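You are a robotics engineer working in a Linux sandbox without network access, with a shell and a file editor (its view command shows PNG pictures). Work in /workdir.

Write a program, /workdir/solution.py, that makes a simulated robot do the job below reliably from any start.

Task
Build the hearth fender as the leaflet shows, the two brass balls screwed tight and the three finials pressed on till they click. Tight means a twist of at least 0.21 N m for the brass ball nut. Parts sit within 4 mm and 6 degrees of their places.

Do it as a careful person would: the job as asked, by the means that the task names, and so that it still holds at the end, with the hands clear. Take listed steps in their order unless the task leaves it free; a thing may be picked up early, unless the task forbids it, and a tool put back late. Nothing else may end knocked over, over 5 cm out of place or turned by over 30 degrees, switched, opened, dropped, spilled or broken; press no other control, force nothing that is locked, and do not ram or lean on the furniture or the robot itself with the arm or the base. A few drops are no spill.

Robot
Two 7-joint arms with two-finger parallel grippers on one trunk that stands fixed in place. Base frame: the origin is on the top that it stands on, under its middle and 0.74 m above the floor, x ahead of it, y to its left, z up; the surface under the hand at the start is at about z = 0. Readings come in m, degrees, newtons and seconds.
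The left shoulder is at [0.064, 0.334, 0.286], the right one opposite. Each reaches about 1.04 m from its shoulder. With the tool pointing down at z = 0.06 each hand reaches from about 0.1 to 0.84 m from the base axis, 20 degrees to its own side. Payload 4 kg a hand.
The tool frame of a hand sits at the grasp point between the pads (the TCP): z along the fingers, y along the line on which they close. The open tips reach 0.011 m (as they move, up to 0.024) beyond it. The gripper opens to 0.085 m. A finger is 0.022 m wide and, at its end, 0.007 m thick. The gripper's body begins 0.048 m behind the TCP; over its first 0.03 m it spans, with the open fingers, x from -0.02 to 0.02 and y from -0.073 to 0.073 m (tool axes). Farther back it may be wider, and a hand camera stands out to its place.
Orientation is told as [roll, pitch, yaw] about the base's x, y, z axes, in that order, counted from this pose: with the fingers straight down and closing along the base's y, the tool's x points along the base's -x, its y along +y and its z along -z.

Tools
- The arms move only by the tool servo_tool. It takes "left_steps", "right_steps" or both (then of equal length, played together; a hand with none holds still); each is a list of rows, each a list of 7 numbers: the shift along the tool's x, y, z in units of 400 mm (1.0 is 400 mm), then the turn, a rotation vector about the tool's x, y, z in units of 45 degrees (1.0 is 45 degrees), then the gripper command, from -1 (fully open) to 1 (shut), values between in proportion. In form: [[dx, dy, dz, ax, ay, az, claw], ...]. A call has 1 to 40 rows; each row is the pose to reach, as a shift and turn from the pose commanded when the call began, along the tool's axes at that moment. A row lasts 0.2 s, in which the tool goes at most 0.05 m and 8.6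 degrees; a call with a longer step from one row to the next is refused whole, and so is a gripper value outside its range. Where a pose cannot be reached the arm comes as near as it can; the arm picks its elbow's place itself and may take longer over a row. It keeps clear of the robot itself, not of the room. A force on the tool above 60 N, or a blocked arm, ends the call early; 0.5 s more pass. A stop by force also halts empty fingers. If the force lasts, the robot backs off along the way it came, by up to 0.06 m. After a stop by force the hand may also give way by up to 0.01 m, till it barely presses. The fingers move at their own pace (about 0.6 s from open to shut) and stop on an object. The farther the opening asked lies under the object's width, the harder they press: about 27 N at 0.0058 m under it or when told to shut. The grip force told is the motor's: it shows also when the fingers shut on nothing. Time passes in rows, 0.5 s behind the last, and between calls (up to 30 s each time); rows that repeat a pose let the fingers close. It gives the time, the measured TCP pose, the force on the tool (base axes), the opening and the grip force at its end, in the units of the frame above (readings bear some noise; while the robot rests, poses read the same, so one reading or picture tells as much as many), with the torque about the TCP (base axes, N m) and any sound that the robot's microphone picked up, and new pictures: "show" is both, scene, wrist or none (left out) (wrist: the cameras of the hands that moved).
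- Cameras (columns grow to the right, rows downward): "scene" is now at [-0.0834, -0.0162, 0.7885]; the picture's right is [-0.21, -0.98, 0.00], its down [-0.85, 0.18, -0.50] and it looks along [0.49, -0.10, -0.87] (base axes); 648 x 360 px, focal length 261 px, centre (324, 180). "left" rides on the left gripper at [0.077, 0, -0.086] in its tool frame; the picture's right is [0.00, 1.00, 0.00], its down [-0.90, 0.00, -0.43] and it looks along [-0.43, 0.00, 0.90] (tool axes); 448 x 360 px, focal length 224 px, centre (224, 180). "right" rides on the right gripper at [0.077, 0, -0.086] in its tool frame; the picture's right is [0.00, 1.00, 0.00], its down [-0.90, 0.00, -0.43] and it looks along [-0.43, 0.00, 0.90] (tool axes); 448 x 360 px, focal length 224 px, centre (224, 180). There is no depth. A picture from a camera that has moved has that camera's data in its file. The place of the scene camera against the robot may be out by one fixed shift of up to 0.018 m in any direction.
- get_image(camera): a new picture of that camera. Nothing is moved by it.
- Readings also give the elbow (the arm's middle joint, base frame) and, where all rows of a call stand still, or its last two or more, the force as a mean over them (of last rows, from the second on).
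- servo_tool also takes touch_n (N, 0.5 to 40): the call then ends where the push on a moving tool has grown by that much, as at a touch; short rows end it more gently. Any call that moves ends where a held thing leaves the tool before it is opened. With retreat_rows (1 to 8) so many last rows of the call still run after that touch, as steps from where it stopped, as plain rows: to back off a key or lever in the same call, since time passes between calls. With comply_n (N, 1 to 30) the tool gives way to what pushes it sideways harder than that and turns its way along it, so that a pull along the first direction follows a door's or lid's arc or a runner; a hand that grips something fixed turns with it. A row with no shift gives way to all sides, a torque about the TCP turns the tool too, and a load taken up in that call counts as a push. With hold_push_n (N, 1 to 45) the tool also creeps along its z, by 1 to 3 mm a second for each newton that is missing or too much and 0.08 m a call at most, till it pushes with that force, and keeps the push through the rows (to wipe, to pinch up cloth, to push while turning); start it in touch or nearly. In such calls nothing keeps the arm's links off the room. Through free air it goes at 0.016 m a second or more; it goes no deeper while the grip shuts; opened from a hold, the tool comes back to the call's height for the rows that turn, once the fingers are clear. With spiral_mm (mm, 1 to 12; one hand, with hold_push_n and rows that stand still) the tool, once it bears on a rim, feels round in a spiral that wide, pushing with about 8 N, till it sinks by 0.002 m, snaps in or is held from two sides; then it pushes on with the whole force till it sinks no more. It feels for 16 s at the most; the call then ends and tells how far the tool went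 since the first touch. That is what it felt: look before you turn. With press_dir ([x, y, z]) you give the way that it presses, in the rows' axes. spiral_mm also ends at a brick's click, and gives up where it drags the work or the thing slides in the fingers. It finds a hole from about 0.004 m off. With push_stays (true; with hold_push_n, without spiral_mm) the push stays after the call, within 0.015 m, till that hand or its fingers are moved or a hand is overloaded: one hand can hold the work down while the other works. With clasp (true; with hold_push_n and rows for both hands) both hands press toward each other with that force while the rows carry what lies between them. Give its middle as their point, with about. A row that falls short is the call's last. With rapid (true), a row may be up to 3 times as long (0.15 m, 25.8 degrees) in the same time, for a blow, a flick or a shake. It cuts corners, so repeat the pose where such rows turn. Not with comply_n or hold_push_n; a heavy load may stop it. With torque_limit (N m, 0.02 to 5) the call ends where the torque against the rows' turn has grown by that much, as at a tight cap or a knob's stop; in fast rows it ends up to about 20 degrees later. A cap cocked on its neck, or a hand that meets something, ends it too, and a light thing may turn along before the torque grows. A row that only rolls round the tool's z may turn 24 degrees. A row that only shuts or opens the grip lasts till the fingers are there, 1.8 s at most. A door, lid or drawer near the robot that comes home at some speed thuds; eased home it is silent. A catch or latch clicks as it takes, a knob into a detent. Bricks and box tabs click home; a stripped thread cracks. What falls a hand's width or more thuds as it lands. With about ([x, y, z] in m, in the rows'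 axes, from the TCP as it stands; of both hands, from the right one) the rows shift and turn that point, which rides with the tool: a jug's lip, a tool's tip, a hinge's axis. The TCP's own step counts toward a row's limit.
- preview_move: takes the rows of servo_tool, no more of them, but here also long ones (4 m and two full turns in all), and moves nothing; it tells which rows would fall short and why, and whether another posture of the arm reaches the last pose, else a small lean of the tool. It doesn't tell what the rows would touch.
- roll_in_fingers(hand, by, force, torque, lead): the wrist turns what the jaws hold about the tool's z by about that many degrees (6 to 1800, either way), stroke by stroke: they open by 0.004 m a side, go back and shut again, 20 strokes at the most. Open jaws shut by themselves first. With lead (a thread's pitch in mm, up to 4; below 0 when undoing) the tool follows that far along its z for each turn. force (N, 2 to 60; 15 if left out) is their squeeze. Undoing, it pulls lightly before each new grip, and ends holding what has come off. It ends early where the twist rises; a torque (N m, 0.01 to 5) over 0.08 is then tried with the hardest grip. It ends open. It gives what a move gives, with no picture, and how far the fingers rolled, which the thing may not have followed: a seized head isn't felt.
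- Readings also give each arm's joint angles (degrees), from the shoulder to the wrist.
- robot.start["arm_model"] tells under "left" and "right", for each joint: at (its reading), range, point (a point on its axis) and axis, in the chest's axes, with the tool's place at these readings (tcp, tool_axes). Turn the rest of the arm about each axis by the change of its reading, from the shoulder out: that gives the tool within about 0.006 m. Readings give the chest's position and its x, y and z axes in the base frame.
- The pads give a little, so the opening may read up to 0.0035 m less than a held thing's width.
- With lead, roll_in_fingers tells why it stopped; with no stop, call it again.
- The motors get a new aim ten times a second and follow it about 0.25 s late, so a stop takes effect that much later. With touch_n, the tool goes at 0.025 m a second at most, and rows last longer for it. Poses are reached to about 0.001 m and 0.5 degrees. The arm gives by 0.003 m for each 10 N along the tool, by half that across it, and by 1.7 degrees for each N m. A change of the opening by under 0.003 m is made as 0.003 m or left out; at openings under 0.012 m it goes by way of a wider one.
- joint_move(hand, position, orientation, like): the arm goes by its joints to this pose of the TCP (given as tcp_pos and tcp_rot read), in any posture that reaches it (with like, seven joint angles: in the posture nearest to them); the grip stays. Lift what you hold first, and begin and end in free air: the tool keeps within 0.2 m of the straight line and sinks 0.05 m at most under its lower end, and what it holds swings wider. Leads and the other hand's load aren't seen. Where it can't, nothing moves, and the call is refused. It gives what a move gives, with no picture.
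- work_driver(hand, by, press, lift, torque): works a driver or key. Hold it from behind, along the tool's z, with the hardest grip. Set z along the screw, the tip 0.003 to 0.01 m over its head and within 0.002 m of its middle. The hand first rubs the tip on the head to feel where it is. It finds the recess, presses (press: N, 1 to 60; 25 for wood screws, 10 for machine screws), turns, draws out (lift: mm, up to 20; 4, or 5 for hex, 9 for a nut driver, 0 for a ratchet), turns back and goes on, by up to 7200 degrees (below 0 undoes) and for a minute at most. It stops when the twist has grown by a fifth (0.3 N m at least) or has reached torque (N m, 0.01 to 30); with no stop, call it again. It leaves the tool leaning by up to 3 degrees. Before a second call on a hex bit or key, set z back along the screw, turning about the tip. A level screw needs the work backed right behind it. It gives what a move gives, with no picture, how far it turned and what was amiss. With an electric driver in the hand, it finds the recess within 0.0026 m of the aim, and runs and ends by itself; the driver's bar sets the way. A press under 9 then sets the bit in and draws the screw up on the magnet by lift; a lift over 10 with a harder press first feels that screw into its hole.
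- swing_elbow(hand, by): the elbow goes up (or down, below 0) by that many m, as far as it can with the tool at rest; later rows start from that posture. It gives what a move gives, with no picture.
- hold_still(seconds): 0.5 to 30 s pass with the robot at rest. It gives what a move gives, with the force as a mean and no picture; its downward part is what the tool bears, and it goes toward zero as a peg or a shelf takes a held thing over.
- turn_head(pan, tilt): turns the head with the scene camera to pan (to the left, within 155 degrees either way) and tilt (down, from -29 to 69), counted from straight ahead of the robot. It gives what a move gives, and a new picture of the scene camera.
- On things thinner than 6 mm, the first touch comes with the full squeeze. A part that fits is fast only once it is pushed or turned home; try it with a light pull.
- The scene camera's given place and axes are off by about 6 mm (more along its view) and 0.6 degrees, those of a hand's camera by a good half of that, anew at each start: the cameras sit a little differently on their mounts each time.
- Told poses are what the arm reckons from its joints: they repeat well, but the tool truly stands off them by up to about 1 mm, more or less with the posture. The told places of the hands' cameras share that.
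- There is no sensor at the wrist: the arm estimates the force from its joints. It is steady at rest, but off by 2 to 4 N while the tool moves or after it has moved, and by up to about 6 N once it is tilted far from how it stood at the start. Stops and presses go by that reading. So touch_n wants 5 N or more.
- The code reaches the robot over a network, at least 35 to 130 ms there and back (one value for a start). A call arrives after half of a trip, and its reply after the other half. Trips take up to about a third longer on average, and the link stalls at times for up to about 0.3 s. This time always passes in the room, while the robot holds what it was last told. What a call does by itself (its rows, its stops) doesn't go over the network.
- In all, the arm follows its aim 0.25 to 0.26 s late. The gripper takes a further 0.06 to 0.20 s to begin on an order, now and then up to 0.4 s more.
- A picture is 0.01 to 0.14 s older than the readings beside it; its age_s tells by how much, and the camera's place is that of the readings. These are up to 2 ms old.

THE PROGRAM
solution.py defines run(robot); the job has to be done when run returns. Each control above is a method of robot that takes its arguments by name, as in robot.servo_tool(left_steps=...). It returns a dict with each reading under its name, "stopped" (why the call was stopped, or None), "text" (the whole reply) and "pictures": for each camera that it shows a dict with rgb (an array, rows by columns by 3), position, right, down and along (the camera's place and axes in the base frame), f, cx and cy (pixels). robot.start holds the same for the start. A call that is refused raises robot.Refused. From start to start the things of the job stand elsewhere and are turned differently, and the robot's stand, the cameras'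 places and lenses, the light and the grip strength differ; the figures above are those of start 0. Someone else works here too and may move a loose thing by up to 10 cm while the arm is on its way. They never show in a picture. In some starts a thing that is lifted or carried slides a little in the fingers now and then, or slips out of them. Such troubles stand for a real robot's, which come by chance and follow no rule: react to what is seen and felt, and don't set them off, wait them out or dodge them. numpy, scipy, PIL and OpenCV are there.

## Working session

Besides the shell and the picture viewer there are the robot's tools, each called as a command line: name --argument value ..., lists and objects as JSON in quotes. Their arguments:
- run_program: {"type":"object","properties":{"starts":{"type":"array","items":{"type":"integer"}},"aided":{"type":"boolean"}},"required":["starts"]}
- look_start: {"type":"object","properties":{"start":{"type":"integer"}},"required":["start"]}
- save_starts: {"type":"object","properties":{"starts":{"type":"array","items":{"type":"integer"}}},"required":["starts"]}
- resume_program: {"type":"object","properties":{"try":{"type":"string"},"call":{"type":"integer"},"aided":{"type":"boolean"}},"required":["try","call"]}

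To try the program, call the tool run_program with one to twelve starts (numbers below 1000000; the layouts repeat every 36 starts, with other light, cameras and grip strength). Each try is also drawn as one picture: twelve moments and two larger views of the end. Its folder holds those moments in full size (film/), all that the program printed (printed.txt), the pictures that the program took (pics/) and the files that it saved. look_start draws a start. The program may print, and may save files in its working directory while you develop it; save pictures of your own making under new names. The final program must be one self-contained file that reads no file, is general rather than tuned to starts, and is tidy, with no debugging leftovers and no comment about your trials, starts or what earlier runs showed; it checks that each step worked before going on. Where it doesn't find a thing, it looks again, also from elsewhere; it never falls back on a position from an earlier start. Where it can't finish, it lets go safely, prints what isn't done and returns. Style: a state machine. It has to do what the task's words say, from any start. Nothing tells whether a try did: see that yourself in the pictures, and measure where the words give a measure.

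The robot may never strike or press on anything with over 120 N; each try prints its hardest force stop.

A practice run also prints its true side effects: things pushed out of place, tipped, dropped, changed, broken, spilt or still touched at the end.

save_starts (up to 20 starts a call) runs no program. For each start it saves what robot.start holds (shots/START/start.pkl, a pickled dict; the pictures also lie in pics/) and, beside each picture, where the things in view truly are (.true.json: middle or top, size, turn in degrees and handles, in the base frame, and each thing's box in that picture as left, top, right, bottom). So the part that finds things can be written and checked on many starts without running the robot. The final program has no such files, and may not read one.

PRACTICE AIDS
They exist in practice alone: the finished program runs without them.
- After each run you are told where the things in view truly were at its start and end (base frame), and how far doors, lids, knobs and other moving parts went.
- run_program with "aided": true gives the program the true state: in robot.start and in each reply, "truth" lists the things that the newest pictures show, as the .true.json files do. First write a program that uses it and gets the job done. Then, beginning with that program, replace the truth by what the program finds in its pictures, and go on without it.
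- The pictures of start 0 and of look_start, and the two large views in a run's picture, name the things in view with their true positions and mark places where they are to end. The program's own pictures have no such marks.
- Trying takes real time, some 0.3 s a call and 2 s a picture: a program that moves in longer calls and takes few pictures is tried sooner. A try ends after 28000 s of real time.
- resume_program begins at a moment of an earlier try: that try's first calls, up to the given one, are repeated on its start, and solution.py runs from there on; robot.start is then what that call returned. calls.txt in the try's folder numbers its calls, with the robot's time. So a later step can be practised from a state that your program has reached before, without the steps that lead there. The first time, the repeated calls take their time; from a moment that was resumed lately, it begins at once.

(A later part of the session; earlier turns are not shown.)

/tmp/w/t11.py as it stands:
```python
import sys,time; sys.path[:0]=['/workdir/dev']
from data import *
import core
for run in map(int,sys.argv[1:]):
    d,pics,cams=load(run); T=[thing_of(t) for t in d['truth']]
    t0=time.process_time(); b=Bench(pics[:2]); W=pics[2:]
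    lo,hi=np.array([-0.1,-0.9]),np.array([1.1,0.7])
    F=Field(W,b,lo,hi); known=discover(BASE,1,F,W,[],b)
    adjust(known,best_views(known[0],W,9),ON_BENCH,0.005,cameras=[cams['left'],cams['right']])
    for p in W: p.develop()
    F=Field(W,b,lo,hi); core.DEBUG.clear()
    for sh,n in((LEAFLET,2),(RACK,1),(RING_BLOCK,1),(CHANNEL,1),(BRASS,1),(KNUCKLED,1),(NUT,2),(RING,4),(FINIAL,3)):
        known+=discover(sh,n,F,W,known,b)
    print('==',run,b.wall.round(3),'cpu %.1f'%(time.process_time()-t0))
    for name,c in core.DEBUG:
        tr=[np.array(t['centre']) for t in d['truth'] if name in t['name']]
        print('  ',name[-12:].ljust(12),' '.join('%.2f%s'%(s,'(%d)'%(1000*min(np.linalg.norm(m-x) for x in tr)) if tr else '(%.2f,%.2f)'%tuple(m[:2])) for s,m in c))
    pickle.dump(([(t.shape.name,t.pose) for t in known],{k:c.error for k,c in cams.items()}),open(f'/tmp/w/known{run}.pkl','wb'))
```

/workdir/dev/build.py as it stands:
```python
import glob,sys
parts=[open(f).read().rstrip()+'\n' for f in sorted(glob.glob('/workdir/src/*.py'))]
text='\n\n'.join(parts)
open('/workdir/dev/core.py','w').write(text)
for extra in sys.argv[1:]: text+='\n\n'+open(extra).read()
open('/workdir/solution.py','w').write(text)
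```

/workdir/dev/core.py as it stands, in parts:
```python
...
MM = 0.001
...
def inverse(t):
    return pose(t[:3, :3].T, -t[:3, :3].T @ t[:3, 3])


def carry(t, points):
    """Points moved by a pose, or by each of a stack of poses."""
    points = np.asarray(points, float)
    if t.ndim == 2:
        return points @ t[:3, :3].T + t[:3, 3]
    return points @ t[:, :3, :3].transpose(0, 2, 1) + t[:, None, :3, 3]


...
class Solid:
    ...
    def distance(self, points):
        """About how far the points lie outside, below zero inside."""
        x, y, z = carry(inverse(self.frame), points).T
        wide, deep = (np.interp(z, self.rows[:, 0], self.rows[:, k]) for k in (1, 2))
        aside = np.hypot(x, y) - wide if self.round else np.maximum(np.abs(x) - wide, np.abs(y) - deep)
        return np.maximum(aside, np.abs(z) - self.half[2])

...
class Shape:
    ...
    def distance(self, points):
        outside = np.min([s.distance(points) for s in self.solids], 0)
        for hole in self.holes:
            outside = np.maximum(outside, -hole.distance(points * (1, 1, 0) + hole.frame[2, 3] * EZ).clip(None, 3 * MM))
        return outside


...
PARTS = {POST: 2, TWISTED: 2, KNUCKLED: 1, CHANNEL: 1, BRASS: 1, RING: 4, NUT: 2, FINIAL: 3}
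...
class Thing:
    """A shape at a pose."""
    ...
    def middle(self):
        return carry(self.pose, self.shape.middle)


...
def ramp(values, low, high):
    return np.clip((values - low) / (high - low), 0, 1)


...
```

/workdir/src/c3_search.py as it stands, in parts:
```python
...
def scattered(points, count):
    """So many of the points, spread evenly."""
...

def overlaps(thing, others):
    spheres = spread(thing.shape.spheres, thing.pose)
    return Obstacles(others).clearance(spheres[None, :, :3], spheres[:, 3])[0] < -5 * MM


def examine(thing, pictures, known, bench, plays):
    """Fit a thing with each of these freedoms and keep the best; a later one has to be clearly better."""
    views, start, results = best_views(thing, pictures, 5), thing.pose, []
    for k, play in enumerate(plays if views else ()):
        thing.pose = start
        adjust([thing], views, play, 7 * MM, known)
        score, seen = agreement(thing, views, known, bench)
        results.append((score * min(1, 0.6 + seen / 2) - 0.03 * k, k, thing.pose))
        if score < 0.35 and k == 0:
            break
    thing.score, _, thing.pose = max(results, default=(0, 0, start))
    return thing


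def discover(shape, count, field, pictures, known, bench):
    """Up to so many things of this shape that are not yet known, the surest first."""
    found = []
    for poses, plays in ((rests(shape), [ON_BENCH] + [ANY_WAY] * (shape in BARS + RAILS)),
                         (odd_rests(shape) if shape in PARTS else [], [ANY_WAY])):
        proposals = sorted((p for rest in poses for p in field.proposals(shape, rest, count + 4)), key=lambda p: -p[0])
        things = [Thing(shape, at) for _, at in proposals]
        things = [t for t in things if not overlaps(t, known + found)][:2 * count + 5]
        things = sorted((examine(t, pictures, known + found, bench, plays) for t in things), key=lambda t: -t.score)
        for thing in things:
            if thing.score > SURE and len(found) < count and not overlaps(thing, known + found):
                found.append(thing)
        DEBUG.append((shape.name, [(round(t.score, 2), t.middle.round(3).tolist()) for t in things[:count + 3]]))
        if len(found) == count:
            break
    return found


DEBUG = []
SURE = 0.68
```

View /tmp/a.png

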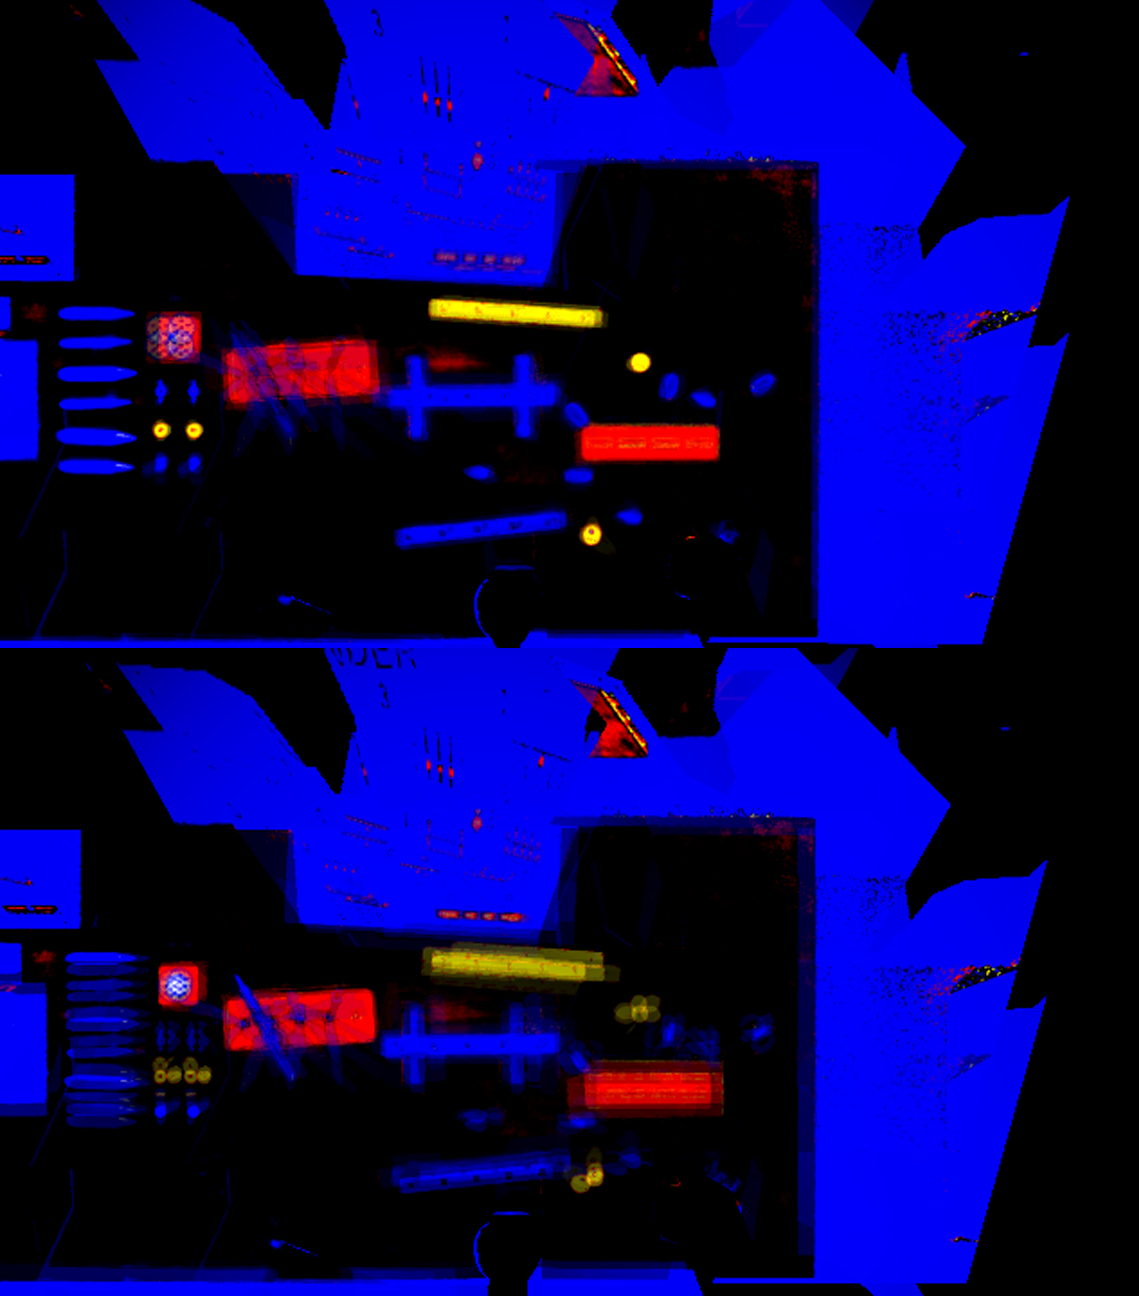

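```bash
cd /workdir && python3 - <<'EOF'
p='/workdir/src/c3_search.py'
s=open(p).read()
a=s.index("def overlaps"); b=s.index("def examine")
s=s[:a]+'''def overlaps(thing, others):
    """Whether a good part of a thing would lie in another one."""
    core = carry(thing.pose, filling(thing.shape))
    return any(np.mean(o.shape.distance(carry(inverse(o.pose), core)) < MM) > 0.25 for o in others
               if np.linalg.norm(o.middle - thing.middle) < 0.3)


@functools.cache
def filling(shape):
    spheres = shape.spheres[shape.spheres[:, 3] > 0]
    points = (spheres[:, None, :3] + 0.7 * spheres[:, None, 3:] * np.vstack([np.eye(3), -np.eye(3)])).reshape(-1, 3)
    return scattered(points[shape.distance(points) < 0], 40)


'''+s[b:]
s=s.replace("def discover(shape, count, field, pictures, known, bench):","def discover(shape, count, field, pictures, known, bench, sure=0.68):")
s=s.replace("""        things = [Thing(shape, at) for _, at in proposals]
        things = [t for t in things if not overlaps(t, known + found)][:2 * count + 5]
        things = sorted((examine(t, pictures, known + found, bench, plays) for t in things), key=lambda t: -t.score)
""","""        proposals = [(Thing(shape, at), contrast) for contrast, at in proposals]
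        proposals = [p for p in proposals if not overlaps(p[0], known + found)][:2 * count + 5]
        for thing, contrast in proposals:
            examine(thing, pictures, known + found, bench, plays).score *= ramp(contrast, -0.1, 0.3); thing.contrast = contrast
        things = sorted((thing for thing, _ in proposals), key=lambda t: -t.score)
""")
s=s.replace("thing.score > SURE","thing.score > sure").replace("SURE = 0.68\n","")
s=s.replace("[(round(t.score, 2), t.middle.round(3).tolist())","[((t.score, t.contrast), t.middle.round(3).tolist())")
s=s.replace("if shape in PARTS else []","if shape in PARTS else []")
open(p,'w').write(s)
EOF
python3 dev/build.py; sed -i "s/discover(BASE,1,F,W,\[\],b)/discover(BASE,1,F,W,[],b,0.4)/; s/'%.2f%s'%(s,/'%.2f:%.2f%s'%(*s,/" /tmp/w/t11.py; (python3 /tmp/w/t11.py 5 13 6 > /tmp/w/o1 2>&1 & python3 /tmp/w/t11.py 17 28 33 >/tmp/w/o2 2>&1; wait; cat /tmp/w/o1 /tmp/w/o2 | grep -v "block\|leaflet *$")
```

```text
== 5 [1.    0.    0.    0.811] cpu 13.1
   leaflet      0.62:0.17(0.61,0.14) 0.38:0.20(0.69,-0.27) 0.35:0.19(0.69,-0.44) 0.21:0.15(-0.03,0.64) 0.12:0.10(0.40,0.68)
   channel rail 0.92:0.77(3) 0.69:0.56(61) 0.69:0.59(58) 0.50:0.45(88)
   brass rail   0.90:0.84(3) 0.69:0.64(60) 0.69:0.71(23) 0.56:0.50(84)
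   knuckled bar 0.56:0.51(309) 0.49:0.51(288) 0.48:0.46(280) 0.33:0.35(259)
   knuckled bar 0.74:0.61(305) 0.64:0.65(273) 0.56:0.63(297) 0.56:0.70(311)
   ass ball nut 1.00:0.59(2) 0.93:0.69(295) 0.92:0.70(295) 0.85:0.72(7) 0.82:0.78(298)
   forged ring  0.92:0.48(3) 0.92:0.50(3) 0.89:0.49(3) 0.89:0.46(2) 0.88:0.43(2) 0.74:0.37(815) 0.73:0.38(816)
   bud finial   0.99:0.82(3) 0.97:0.78(2) 0.95:0.71(2) 0.84:0.67(12) 0.83:0.69(534) 0.82:0.66(479)
== 13 [-0.    -1.    -0.     0.443] cpu 12.8
   leaflet      0.31:0.20(0.73,0.37) 0.21:0.21(-0.01,-0.12) 0.08:0.09(0.90,0.01) 0.07:0.08(1.05,0.11) 0.06:0.06(0.99,0.06)
   channel rail 0.80:0.83(4) 0.61:0.63(47) 0.59:0.62(58) 0.52:0.44(107)
   brass rail   0.67:0.69(3) 0.63:0.62(52) 0.52:0.59(24) 0.48:0.48(97)
   brass rail   0.72:0.53(5) 0.67:0.69(3) 0.66:0.69(3) 0.63:0.62(51)
   knuckled bar 0.94:0.57(409) 0.89:0.51(374) 0.60:0.43(369) 0.59:0.46(2)
   ass ball nut 0.97:0.63(188) 0.80:0.75(185) 0.76:0.65(4) 0.76:0.66(4) 0.75:0.71(188)
   forged ring  0.89:0.53(728) 0.89:0.51(728) 0.84:0.53(675) 0.83:0.53(675) 0.79:0.50(4) 0.63:0.45(689) 0.62:0.43(690)
   forged ring  0.89:0.53(725) 0.88:0.51(757) 0.85:0.56(719) 0.77:0.51(664) 0.74:0.58(662) 0.47:0.51(742) 0.38:0.63(648)
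   bud finial   0.95:0.78(2) 0.89:0.60(764) 0.84:0.72(3) 0.82:0.68(772) 0.78:0.58(709) 0.78:0.76(9)
== 6 [1.    0.014 0.    0.789] cpu 13.3
   leaflet      0.42:0.24(0.69,-0.32) 0.37:0.19(0.69,-0.21) 0.35:0.22(0.69,-0.47) 0.23:0.15(-0.04,0.64) 0.10:0.10(0.40,0.69)
   channel rail 0.91:0.82(1) 0.69:0.62(59) 0.64:0.62(60) 0.53:0.45(120)
   brass rail   0.77:0.74(2) 0.67:0.65(39) 0.57:0.49(83) 0.57:0.55(50)
   knuckled bar 0.58:0.49(743) 0.57:0.47(721) 0.57:0.56(725) 0.54:0.49(719)
   knuckled bar 0.56:0.66(679) 0.56:0.63(689) 0.55:0.71(723) 0.54:0.72(730)
   ass ball nut 0.98:0.68(1) 0.97:0.67(128) 0.95:0.68(2) 0.85:0.72(127) 0.81:0.75(4)
   forged ring  0.94:0.48(1) 0.93:0.49(3) 0.89:0.51(2) 0.88:0.50(2) 0.79:0.52(863) 0.76:0.46(844) 0.75:0.51(816)
   bud finial   0.99:0.78(2) 0.93:0.72(1) 0.90:0.75(2) 0.83:0.61(705) 0.79:0.68(615) 0.78:0.64(559)
== 17 [ 1.    -0.007  0.     0.798] cpu 10.2
   leaflet      0.49:0.23(0.69,-0.32) 0.36:0.19(0.69,-0.21) 0.13:0.11(0.35,0.64) 0.05:0.08(0.49,0.71) 0.05:0.14(-0.03,0.64)
   channel rail 0.96:0.84(1) 0.72:0.62(58) 0.69:0.62(60) 0.44:0.48(87)
   brass rail   0.90:0.76(1) 0.64:0.60(60) 0.61:0.62(38) 0.54:0.49(85)
   knuckled bar 0.96:0.53(1) 0.58:0.48(396) 0.54:0.48(382) 0.51:0.49(381)
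   ass ball nut 0.97:0.69(1) 0.95:0.71(1) 0.95:0.70(1) 0.85:0.53(462) 0.77:0.73(3)
   forged ring  0.98:0.51(1) 0.98:0.53(1) 0.95:0.49(1) 0.95:0.55(2) 0.80:0.51(844) 0.79:0.52(789) 0.71:0.52(803)
   bud finial   0.99:0.81(1) 0.98:0.75(1) 0.98:0.79(1) 0.88:0.64(702) 0.84:0.62(721) 0.81:0.64(11)
== 28 [1.    0.007 0.    0.776] cpu 10.9
   leaflet      0.60:0.15(0.62,-0.04) 0.25:0.22(0.69,-0.33) 0.22:0.19(0.69,-0.46) 0.14:0.15(0.44,-0.62) 0.04:0.06(0.58,-0.56)
   channel rail 0.91:0.81(1) 0.72:0.57(59) 0.66:0.61(61) 0.57:0.43(120)
   brass rail   0.81:0.83(1) 0.64:0.69(37) 0.64:0.68(42) 0.53:0.52(83)
   knuckled bar 0.98:0.73(1) 0.77:0.45(285) 0.72:0.55(45) 0.70:0.44(284)
   ass ball nut 0.88:0.65(1) 0.88:0.64(1) 0.85:0.66(147) 0.81:0.72(3) 0.79:0.70(149)
   forged ring  1.00:0.72(1) 1.00:0.72(1) 1.00:0.71(1) 0.99:0.69(1) 0.99:0.70(1) 0.99:0.71(1) 0.99:0.70(1)
   bud finial   0.99:0.80(0) 0.93:0.76(1) 0.89:0.75(1) 0.77:0.65(12) 0.73:0.62(759) 0.73:0.62(12)
== 33 [-0.    -1.    -0.     0.419] cpu 10.4
   leaflet      0.22:0.18(0.31,-0.34) 0.17:0.16(0.63,0.38) 0.17:0.16(0.99,0.16) 0.14:0.08(0.85,0.04) 0.06:0.07(0.98,0.04)
   channel rail 0.85:0.83(3) 0.63:0.62(60) 0.61:0.61(59) 0.49:0.50(87)
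   brass rail   0.83:0.78(2) 0.66:0.64(25) 0.54:0.61(50) 0.53:0.50(85)
   knuckled bar 0.83:0.52(441) 0.77:0.60(2) 0.73:0.50(522) 0.67:0.46(497)
   ass ball nut 0.99:0.70(3) 0.98:0.69(65) 0.89:0.75(3) 0.81:0.75(63) 0.81:0.75(5)
   forged ring  0.98:0.54(2) 0.98:0.53(2) 0.98:0.56(2) 0.97:0.57(2) 0.91:0.55(583) 0.90:0.52(583) 0.67:0.52(520)
   forged ring  0.87:0.56(524) 0.84:0.56(590) 0.78:0.52(520) 0.77:0.57(575) 0.74:0.61(512) 0.71:0.53(258) 0.70:0.56(258)
   bud finial   0.99:0.80(2) 0.99:0.76(2) 0.98:0.76(2) 0.92:0.62(706) 0.92:0.63(706) 0.86:0.69(709)
```

```bash
cd /workdir; ls; ls src dev runs; wc -l src/*.py dev/*.py
```

```text
dev
pics
runs
shots
solution.py
src
start0
dev:
__pycache__
build.py
collect.py
core.py
data.py
draw.py
fake.py
lib0.py
mech.py
mont.py
rect.py
short.sh
truth.py

runs:
003_start17
004_start0
005_start4
006_start3
006_start8
007_start34
008_start0
008_start13
008_start5
009_start17
009_start19
009_start21
009_start23
009_start26
009_start28
009_start29
009_start30
009_start32
009_start33
009_start6
009_start9
010_start0
011_start0
012_start0
013_start0

src:
a_geometry.py
b1_shapes.py
b2_kinematics.py
c1_pictures.py
c2_fitting.py
c3_search.py
e_arm.py
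f_plans.py
    92 src/a_geometry.py
   219 src/b1_shapes.py
    87 src/b2_kinematics.py
   106 src/c1_pictures.py
   181 src/c2_fitting.py
   214 src/c3_search.py
   216 src/e_arm.py
    88 src/f_plans.py
     6 dev/build.py
    45 dev/collect.py
  1217 dev/core.py
    34 dev/data.py
    10 dev/draw.py
    29 dev/fake.py
    32 dev/lib0.py
   135 dev/mech.py
    19 dev/mont.py
    24 dev/rect.py
    14 dev/truth.py
  2768 total
```

```bash
cd /workdir; cat src/a_geometry.py src/b1_shapes.py src/b2_kinematics.py
```

```text
"""Builds the hearth fender of the leaflet with two arms.

The program is a state machine (class Job). It finds the parts by fitting models of them to its
pictures, plans its grips and paths against these models, and checks each step by feel and sight.
All lengths are in metres, all poses are 4 x 4 matrices in the base frame.
"""
import functools
import heapq
import itertools

import cv2
import numpy as np
from scipy import ndimage
from scipy.spatial import cKDTree
from scipy.spatial.transform import Rotation

MM = 0.001
EX, EY, EZ = np.eye(3)


class Setback(Exception):
    """A step did not work as planned; the state machine looks again and repeats it."""


# ----------------------------------------------------------------------------- poses

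def unit(v):
    v = np.asarray(v, float)
    return v / np.maximum(np.linalg.norm(v, axis=-1, keepdims=True), 1e-12)


def pose(rotation=np.eye(3), position=(0, 0, 0)):
    result = np.eye(4)
    result[:3, :3], result[:3, 3] = rotation, position
    return result


def shift(x=0.0, y=0.0, z=0.0):
    return pose(position=(x, y, z))


def turn(axis, degrees):
    return pose(Rotation.from_rotvec(np.radians(degrees) * unit(axis)).as_matrix())


def inverse(t):
    return pose(t[:3, :3].T, -t[:3, :3].T @ t[:3, 3])


def carry(t, points):
    """Points moved by a pose, or by each of a stack of poses."""
    points = np.asarray(points, float)
    if t.ndim == 2:
        return points @ t[:3, :3].T + t[:3, 3]
    return points @ t[:, :3, :3].transpose(0, 2, 1) + t[:, None, :3, 3]


def aimed(z, x, position=(0, 0, 0)):
    """The pose with this z axis whose x axis is as near to x as can be."""
    z = unit(z)
    y = unit(np.cross(z, x))
    return pose(np.column_stack([np.cross(y, z), y, z]), position)


def heading(degrees):
    return np.array([np.cos(np.radians(degrees)), np.sin(np.radians(degrees)), 0.0])


def angle(u, v):
    return np.degrees(np.arccos(np.clip(np.sum(unit(u) * unit(v), axis=-1), -1, 1)))


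def rotvec(rotation):
    return Rotation.from_matrix(rotation).as_rotvec()


def apart(a, b):
    """Distance and angle (degrees) between two poses."""
    return (np.linalg.norm(a[:3, 3] - b[:3, 3]),
            np.degrees(np.linalg.norm(rotvec(a[:3, :3].T @ b[:3, :3]))))


def between(a, b, share):
    spin = Rotation.from_rotvec(share * rotvec(a[:3, :3].T @ b[:3, :3])).as_matrix()
    return pose(a[:3, :3] @ spin, a[:3, 3] + share * (b[:3, 3] - a[:3, 3]))


def line(a, b, step, swing=8.0):
    """Poses from a (left out) to b, no more than step and swing degrees apart."""
    distance, degrees = apart(a, b)
    count = max(1, int(np.ceil(max(distance / step, degrees / swing))))
    return [between(a, b, k / count) for k in range(1, count + 1)]
# ----------------------------------------------------------------------------- shapes

class Solid:
    """A convex solid along its z axis. A station is (z, half width[, half depth]) in mm."""

    def __init__(self, stations, at=np.eye(4), round_=False):
        rows = np.array([(s[0], s[1], s[-1]) for s in stations], float) * MM
        phases = np.arange(20) * np.pi / 10
        rim = (np.column_stack([np.cos(phases), np.sin(phases)]) if round_
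               else np.array([(1, 1), (-1, 1), (-1, -1), (1, -1)]))
        self.faces = [carry(at, np.column_stack([rim * row[1:], np.full(len(rim), row[0])]))
                      for row in rows]
        self.vertices = np.vstack(self.faces)
        self.frame = at @ shift(z=(rows[0, 0] + rows[-1, 0]) / 2)
        self.half = np.array([rows[:, 1].max(), rows[:, 2].max(), abs(rows[-1, 0] - rows[0, 0]) / 2])
        self.round, self.rows = round_, rows - (rows[[0, -1], 0].mean(), 0, 0)
        last = len(self.vertices) - 4
        self.creases = [] if round_ else [pair for k in range(4) for pair in (
            (k, (k + 1) % 4), (last + k, last + (k + 1) % 4), (last - 4 + k, last + k))]

    def distance(self, points):
        """About how far the points lie outside, below zero inside."""
        x, y, z = carry(inverse(self.frame), points).T
        wide, deep = (np.interp(z, self.rows[:, 0], self.rows[:, k]) for k in (1, 2))
        aside = np.hypot(x, y) - wide if self.round else np.maximum(np.abs(x) - wide, np.abs(y) - deep)
        return np.maximum(aside, np.abs(z) - self.half[2])

    def spheres(self):
        """Rows of (x, y, z, radius) that fill the solid, with its corners."""
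        radius = self.half.min()
        spans = [np.linspace(radius - h, h - radius, int(np.ceil((h - radius) / max(radius, 5 * MM))) + 1)
                 for h in self.half]
        centres = np.array(list(itertools.product(*spans)))
        if self.round:
            centres = centres[np.hypot(centres[:, 0], centres[:, 1]) <= self.half[0] - radius + MM]
        corners = self.vertices[::5] if self.round else self.vertices
        return np.vstack([np.column_stack([carry(self.frame, centres), np.full(len(centres), radius)]),
                          np.column_stack([corners, np.zeros(len(corners))])])


def box(x, y, z):
    """A box between these (low, high) bounds in mm."""
    half = (x[1] - x[0]) / 2, (y[1] - y[0]) / 2
    return Solid([(z[0], *half), (z[1], *half)], shift(np.mean(x) * MM, np.mean(y) * MM))


def lathe(stations, at=np.eye(4)):
    return Solid(stations, at, round_=True)


def strut(start, end, half, depth=None):
    """A rod between two points in mm: round, or a box that is depth deep to each side along x."""
    start, end = np.array(start, float), np.array(end, float)
    way = end - start
    at = aimed(way, EX if abs(unit(way)[0]) < 0.9 else EY, start * MM)
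    size = (half,) if depth is None else (depth, half)
    return Solid([(0, *size), (np.linalg.norm(way), *size)], at, round_=depth is None)


class Shape:
    """Solids of one colour, with holes that go through and pits that do not."""

    def __init__(self, name, tone, solids, holes=(), pits=()):
        self.name, self.tone = name, tone
        self.solids, self.holes, self.pits = list(solids), list(holes), list(pits)
        self.vertices = np.vstack([s.vertices for s in self.solids])
        self.middle = (self.vertices.min(0) + self.vertices.max(0)) / 2
        self.spheres = np.vstack([s.spheres() for s in self.solids])

    def distance(self, points):
        outside = np.min([s.distance(points) for s in self.solids], 0)
        for hole in self.holes:
            outside = np.maximum(outside, -hole.distance(points * (1, 1, 0) + hole.frame[2, 3] * EZ).clip(None, 3 * MM))
        return outside


PLACES = (-120, -60, 0, 60, 120)        # mm along the base, where the bars stand
RACK_PLACES = (-96, -48, 0, 48, 96)
BASE_TOP, SOCKET_FLOOR, RACK_TOP, RACK_FLOOR = 46 * MM, 16 * MM, 40 * MM, 8 * MM
COLLAR, SHOULDER, BAR_LENGTH = 118 * MM, 174 * MM, 197 * MM      # above a bar's foot
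RAIL_THICKNESS, RING_RADIUS, BALL_MIDDLE, BUD_BELLY = 8 * MM, 23.3 * MM, 20 * MM, 15 * MM


def squares(places, low, high, half):
    return [box((x - half, x + half), (-half, half), (low, high)) for x in places]


def make_base():
    solids = [box((-145, 145), (-16, 16), (12, 46))]
    for x in (-90, 90):
        solids.append(box((x - 10, x + 10), (-59, 59), (0, 10)))
        solids += [strut((x - 10, y, 10), (x + 10, y, 10), 10) for y in (-59, 59)]
    return Shape("fender base", "iron", solids, pits=squares(PLACES, 16, 44.2, 6.5))


SHANK = Solid([(0, 5), (1, 6), (173, 6)])
PIN = lathe([(173, 4), (191.5, 4), (197, 2)])
BASE = make_base()
POST = Shape("collared post", "iron", [SHANK, Solid([(106, 11), (118, 11)]),
                                       lathe([(173, 4), (194.5, 4), (196, 2.8)])])
TWISTED = Shape("twisted bar", "iron", [SHANK, lathe([(42, 7.3), (104, 7.3)]), PIN])
KNUCKLED = Shape("knuckled bar", "iron", [
    SHANK, PIN, lathe([(64, 9), (71, 14.7), (79, 14.7), (86, 9)]),
    lathe([(57, 7), (59, 10.3), (62, 10.3)]), lathe([(88, 10.3), (91, 10.3), (93, 7)])])
CHANNEL = Shape("channel rail", "iron",
                [box((-140, 140), (-13, 13), (0, 8)), box((-140, 140), (9, 13), (8, 12)),
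                 box((-140, 140), (-13, -9), (8, 12))], holes=squares(PLACES, 0, 8, 7.2))
BRASS = Shape("brass rail", "brass", [box((-140, 140), (-12, 12), (0, 8))],
              holes=[lathe([(0, 4.6), (8, 4.6)], shift(x * MM)) for x in PLACES])
RING = Shape("forged ring", "iron", [lathe([(-6, 23.3), (6, 23.3)])],
             holes=[lathe([(-6, 19.3), (6, 19.3)])])
NUT = Shape("brass ball nut", "brass", [
    lathe([(0, 8.5), (7, 8.5)]),
    lathe([(6, 8.5), (12, 13.3), (17, 15.3), (23, 15.3), (29, 12.5), (33, 8), (35, 3)])])
FINIAL = Shape("bud finial", "iron", [
    lathe([(0, 9), (7, 9)]), lathe([(6, 8.8), (12, 11.4), (17, 12), (24, 10.6)]),
    lathe([(24, 10.6), (32, 7.3), (42, 1.8)])])
RACK = Shape("bar block", "wood", [box((-120, 120), (-40, 40), (0, 40))])
RING_BLOCK = Shape("ring block", "wood", [box((-112, 112), (-25, 25), (0, 16))])
LEAFLET = Shape("leaflet", "iron", [strut((0, 1, 0), (0, 136, 264), 1.5, 210)])
LEAFLET_STAND = Shape("leaflet stand", "iron",
                      [strut((0, 42, -20), (0, 177, 244), 45, 210), box((-210, 210), (70, 195), (0, 90))])
BARS, RAILS = (POST, TWISTED, KNUCKLED), (CHANNEL, BRASS)
PARTS = {POST: 2, TWISTED: 2, KNUCKLED: 1, CHANNEL: 1, BRASS: 1, RING: 4, NUT: 2, FINIAL: 3}

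FULL_GAP = 0.0853
MAST = Shape("mast", None, [lathe([(0, 48), (50, 48)]), box((-90, 60), (-30, 30), (50, 115)),
                            strut((-15, 0, 110), (-160, 0, 700), 19)])
HEAD = Shape("head", None, [box((-250, -50), (-100, 100), (700, 860))])


def tip_reach(gap):
    """How far the finger tips reach beyond the TCP."""
    return (np.sqrt(57.15 ** 2 - (gap / MM / 2 - 5.9) ** 2) - 32.95) * MM


@functools.cache
def hand_shape(gap_mm):
    """The gripper with its camera and the wrist, in the tool frame."""
    half, tip = gap_mm / 2, tip_reach(gap_mm * MM) / MM
    solids = [box((-20, 20), (-18, 18), (-62, -48)), box((-20, 20), (-41, 41), (-100, -62)),
              lathe([(-275, 40), (-100, 39)]), box((-56, -30), (-20, 20), (-122, -82)),
              box((60, 101), (-22, 22), (-115, -82)), box((35, 92), (-48, 48), (-182, -128))]
    for side in (1, -1):
        knuckle = (0, side * (half + 26), tip - 46)
        crank = (0, side * 62, -88 + 0.28 * (85 - gap_mm))
        solids += [box((-11, 11), sorted((side * half, side * (half + 7))), (tip - 38, tip)),
                   box((-8, 8), sorted((side * (half + 7), side * (half + 12))), (tip - 38, tip - 8)),
                   strut((0, side * (half + 3), tip - 44), (0, side * (half + 31), tip - 46), 7, 13.5),
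                   strut((0, side * 12.7, -77), (0, side * (half + 7), tip - 42), 6, 19.5),
                   strut(knuckle, crank, 7, 13.5)]
    return Shape("hand", None, solids)


def spread(spheres, at):
    return np.column_stack([carry(at, spheres[:, :3]), spheres[:, 3]])


class Thing:
    """A shape at a pose."""

    def __init__(self, shape, at):
        self.shape, self.pose, self.score = shape, at, 1.0

    @property
    def middle(self):
        return carry(self.pose, self.shape.middle)


class Obstacles:
    """The solids of some things as boxes and cylinders, for distances and lines of sight."""

    def __init__(self, things):
        placed = [(t.pose @ s.frame, s) for t in things for s in t.shape.solids]
        frames = np.array([f for f, _ in placed]).reshape(-1, 4, 4)
        self.rotation, self.centre = frames[:, :3, :3], frames[:, :3, 3]
        self.half = np.array([s.half for _, s in placed]).reshape(-1, 3)
        self.round = np.array([s.round for _, s in placed], bool)

    def distance(self, points, which):
        """Signed distance of each stack of points from the solid with the same index in which."""
        local = np.abs((points - self.centre[which, None]) @ self.rotation[which])
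        round_ = self.round[which]
        local[round_, :, 0] = np.hypot(local[round_, :, 0], local[round_, :, 1])
        excess = local - self.half[which, None]
        excess[round_, :, 1] = -1
        return np.sqrt((np.maximum(excess, 0) ** 2).sum(-1)) + np.minimum(excess.max(-1), 0)

    def clearance(self, centres, radii, most=0.04):
        """For each stack of spheres the free room around it, up to most."""
        free = np.full(len(centres), most)
        if not len(self.half):
            return free
        low, high = centres.min(1), centres.max(1)
        span = np.einsum("kij,kj->ki", np.abs(self.rotation), self.half) + most + radii.max()
        near = ((self.centre + span > low[:, None]) & (self.centre - span < high[:, None])).all(-1)
        stack, which = np.nonzero(near)
        for k in range(0, len(stack), 400):
            part = slice(k, k + 400)
            np.minimum.at(free, stack[part], (self.distance(centres[stack[part]], which[part]) - radii).min(1))
        return free

    def hides(self, eye, points, grow=0.0):
        """For each solid, which points lie behind it, seen from the eye."""
        hidden = np.zeros((len(self.half), len(points)), bool)
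        if not hidden.size:
            return hidden
        view, to_solids = unit(unit(points - eye).mean(0)), self.centre - eye
        size = np.linalg.norm(self.half + grow, axis=1) / np.linalg.norm(to_solids, axis=1)
        near = (size > 1) | (angle(to_solids, view) - np.degrees(np.arcsin(size.clip(0, 1)))
                             < angle(points - eye, view).max())
        half = (self.half * np.where(self.round[:, None], (0.87, 0.87, 1), 1) + grow)[near, None]
        origin = -to_solids[near, None] @ self.rotation[near]
        rays = (points - eye) @ self.rotation[near] + 1e-12
        first, second = (-half - origin) / rays, (half - origin) / rays
        enter, leave = np.minimum(first, second).max(-1), np.maximum(first, second).min(-1)
        short = 1 - (grow + 1.5 * MM) / np.linalg.norm(points - eye, axis=1)
        hidden[near] = (enter < leave) & (enter > 0) & (enter < short)
        return hidden
# ----------------------------------------------------------------------------- kinematics

def spins(axis, angles):
    """Rotation matrices about one axis."""
    k = np.cross(np.eye(3), axis)
    angles = np.asarray(angles)[..., None, None]
    return np.eye(3) + np.sin(angles) * k + (1 - np.cos(angles)) * (k @ k)


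def zyz(r):
    """Both sets of z-y-z angles of a stack of rotations."""
    a = np.arctan2(r[..., 1, 2], r[..., 0, 2])
    b = np.arccos(np.clip(r[..., 2, 2], -1, 1))
    c = np.arctan2(r[..., 2, 1], -r[..., 2, 0])
    return np.stack([a, b, c], -1), np.stack([a + np.pi, -b, c + np.pi], -1)


class Chain:
    """The joints of one arm, with angles in radians."""

    def __init__(self, model, chest):
        self.points = carry(chest, model["point"])
        self.axes = unit(np.array(model["axis"]) @ chest[:3, :3].T)
        self.tool = chest @ aimed(model["tool_axes"][2], model["tool_axes"][0], model["tcp"])
        self.limits = np.radians(model["range"])
        tool, points, axes = self.forward(-np.radians([model["at"]]))
        self.tool, self.points, self.axes = tool[0], points[0], axes[0]
        self.signs = np.sign([self.axes[j, 1 if j % 2 else 2] for j in range(7)])
        self.shoulder = np.append(self.points[0, :2], self.points[1, 2])
        self.upper, self.fore = np.diff(self.points[[1, 3, 5], 2])
        self.hand = self.tool[2, 3] - self.points[5, 2]

    def forward(self, q):
        """Tool poses, joint points and joint axes of a stack of postures."""
        count = len(q)
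        rotation, offset = np.tile(np.eye(3), (count, 1, 1)), np.zeros((count, 3))
        points, axes = np.empty((count, 7, 3)), np.empty((count, 7, 3))
        for j in range(7):
            points[:, j] = rotation @ self.points[j] + offset
            axes[:, j] = rotation @ self.axes[j]
            rotation = rotation @ spins(self.axes[j], q[:, j])
            offset = points[:, j] - rotation @ self.points[j]
        tools = np.tile(np.eye(4), (count, 1, 1))
        tools[:, :3, :3] = rotation @ self.tool[:3, :3]
        tools[:, :3, 3] = rotation @ self.tool[:3, 3] + offset
        return tools, points, axes

    def slack(self, q):
        """How far the postures are from the nearest joint limit."""
        return np.minimum(q - self.limits[:, 0], self.limits[:, 1] - q).min(-1)

    def follow(self, q, target, rounds=4):
        """The postures next to q that reach the target, and which of them do."""
        for k in range(rounds + 1):
            tools, points, axes = self.forward(q)
            twist = rotvec(target[..., :3, :3] @ tools[:, :3, :3].transpose(0, 2, 1))
            error = np.hstack([target[..., :3, 3] - tools[:, :3, 3], 0.3 * twist])
            if k == rounds:
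                return q, np.linalg.norm(error, axis=1) < 1.5 * MM
            jacobian = np.concatenate([np.cross(axes, tools[:, None, :3, 3] - points), 0.3 * axes], 2)
            normal = jacobian.transpose(0, 2, 1) @ jacobian + 1e-5 * np.eye(6)
            q = q + np.clip((jacobian @ np.linalg.solve(normal, error[..., None]))[..., 0], -0.4, 0.4)

    def postures(self, target):
        """Postures with the elbow up that reach the target, over the elbow's whole swing."""
        chord = target[:3, 3] - self.hand * target[:3, 2] - self.shoulder
        reach = np.linalg.norm(chord)
        if not 0.2 < reach < self.upper + self.fore - 3 * MM:
            return np.zeros((0, 7))
        axis = chord / reach
        along = (self.upper ** 2 - self.fore ** 2 + reach ** 2) / (2 * reach)
        up = unit(EZ - axis[2] * axis + 1e-6 * EX)
        swing = np.radians(np.arange(-90, 91, 15))[:, None]
        out = np.cos(swing) * up + np.sin(swing) * np.cross(axis, up)
        elbow = along * axis + np.sqrt(self.upper ** 2 - along ** 2) * out
        upper, fore = unit(elbow), unit(chord - elbow)
        hinge = self.signs[3] * unit(np.cross(upper, fore))
        bend = self.signs[3] * np.radians(angle(upper, fore))
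        first = np.stack([np.cross(hinge, upper), hinge, upper], -1)
        last = (first @ spins(EY, bend)).transpose(0, 2, 1) @ target[:3, :3] @ self.tool[:3, :3].T
        q = np.vstack([np.column_stack([a, bend, b]) for a in zyz(first) for b in zyz(last)])
        q = (q * self.signs + np.pi) % (2 * np.pi) - np.pi
        q = q[self.slack(q) > 0]
        if len(q):
            q, reached = self.follow(q, target)
            q = q[reached & (self.slack(q) > np.radians(3))]
        return q
```

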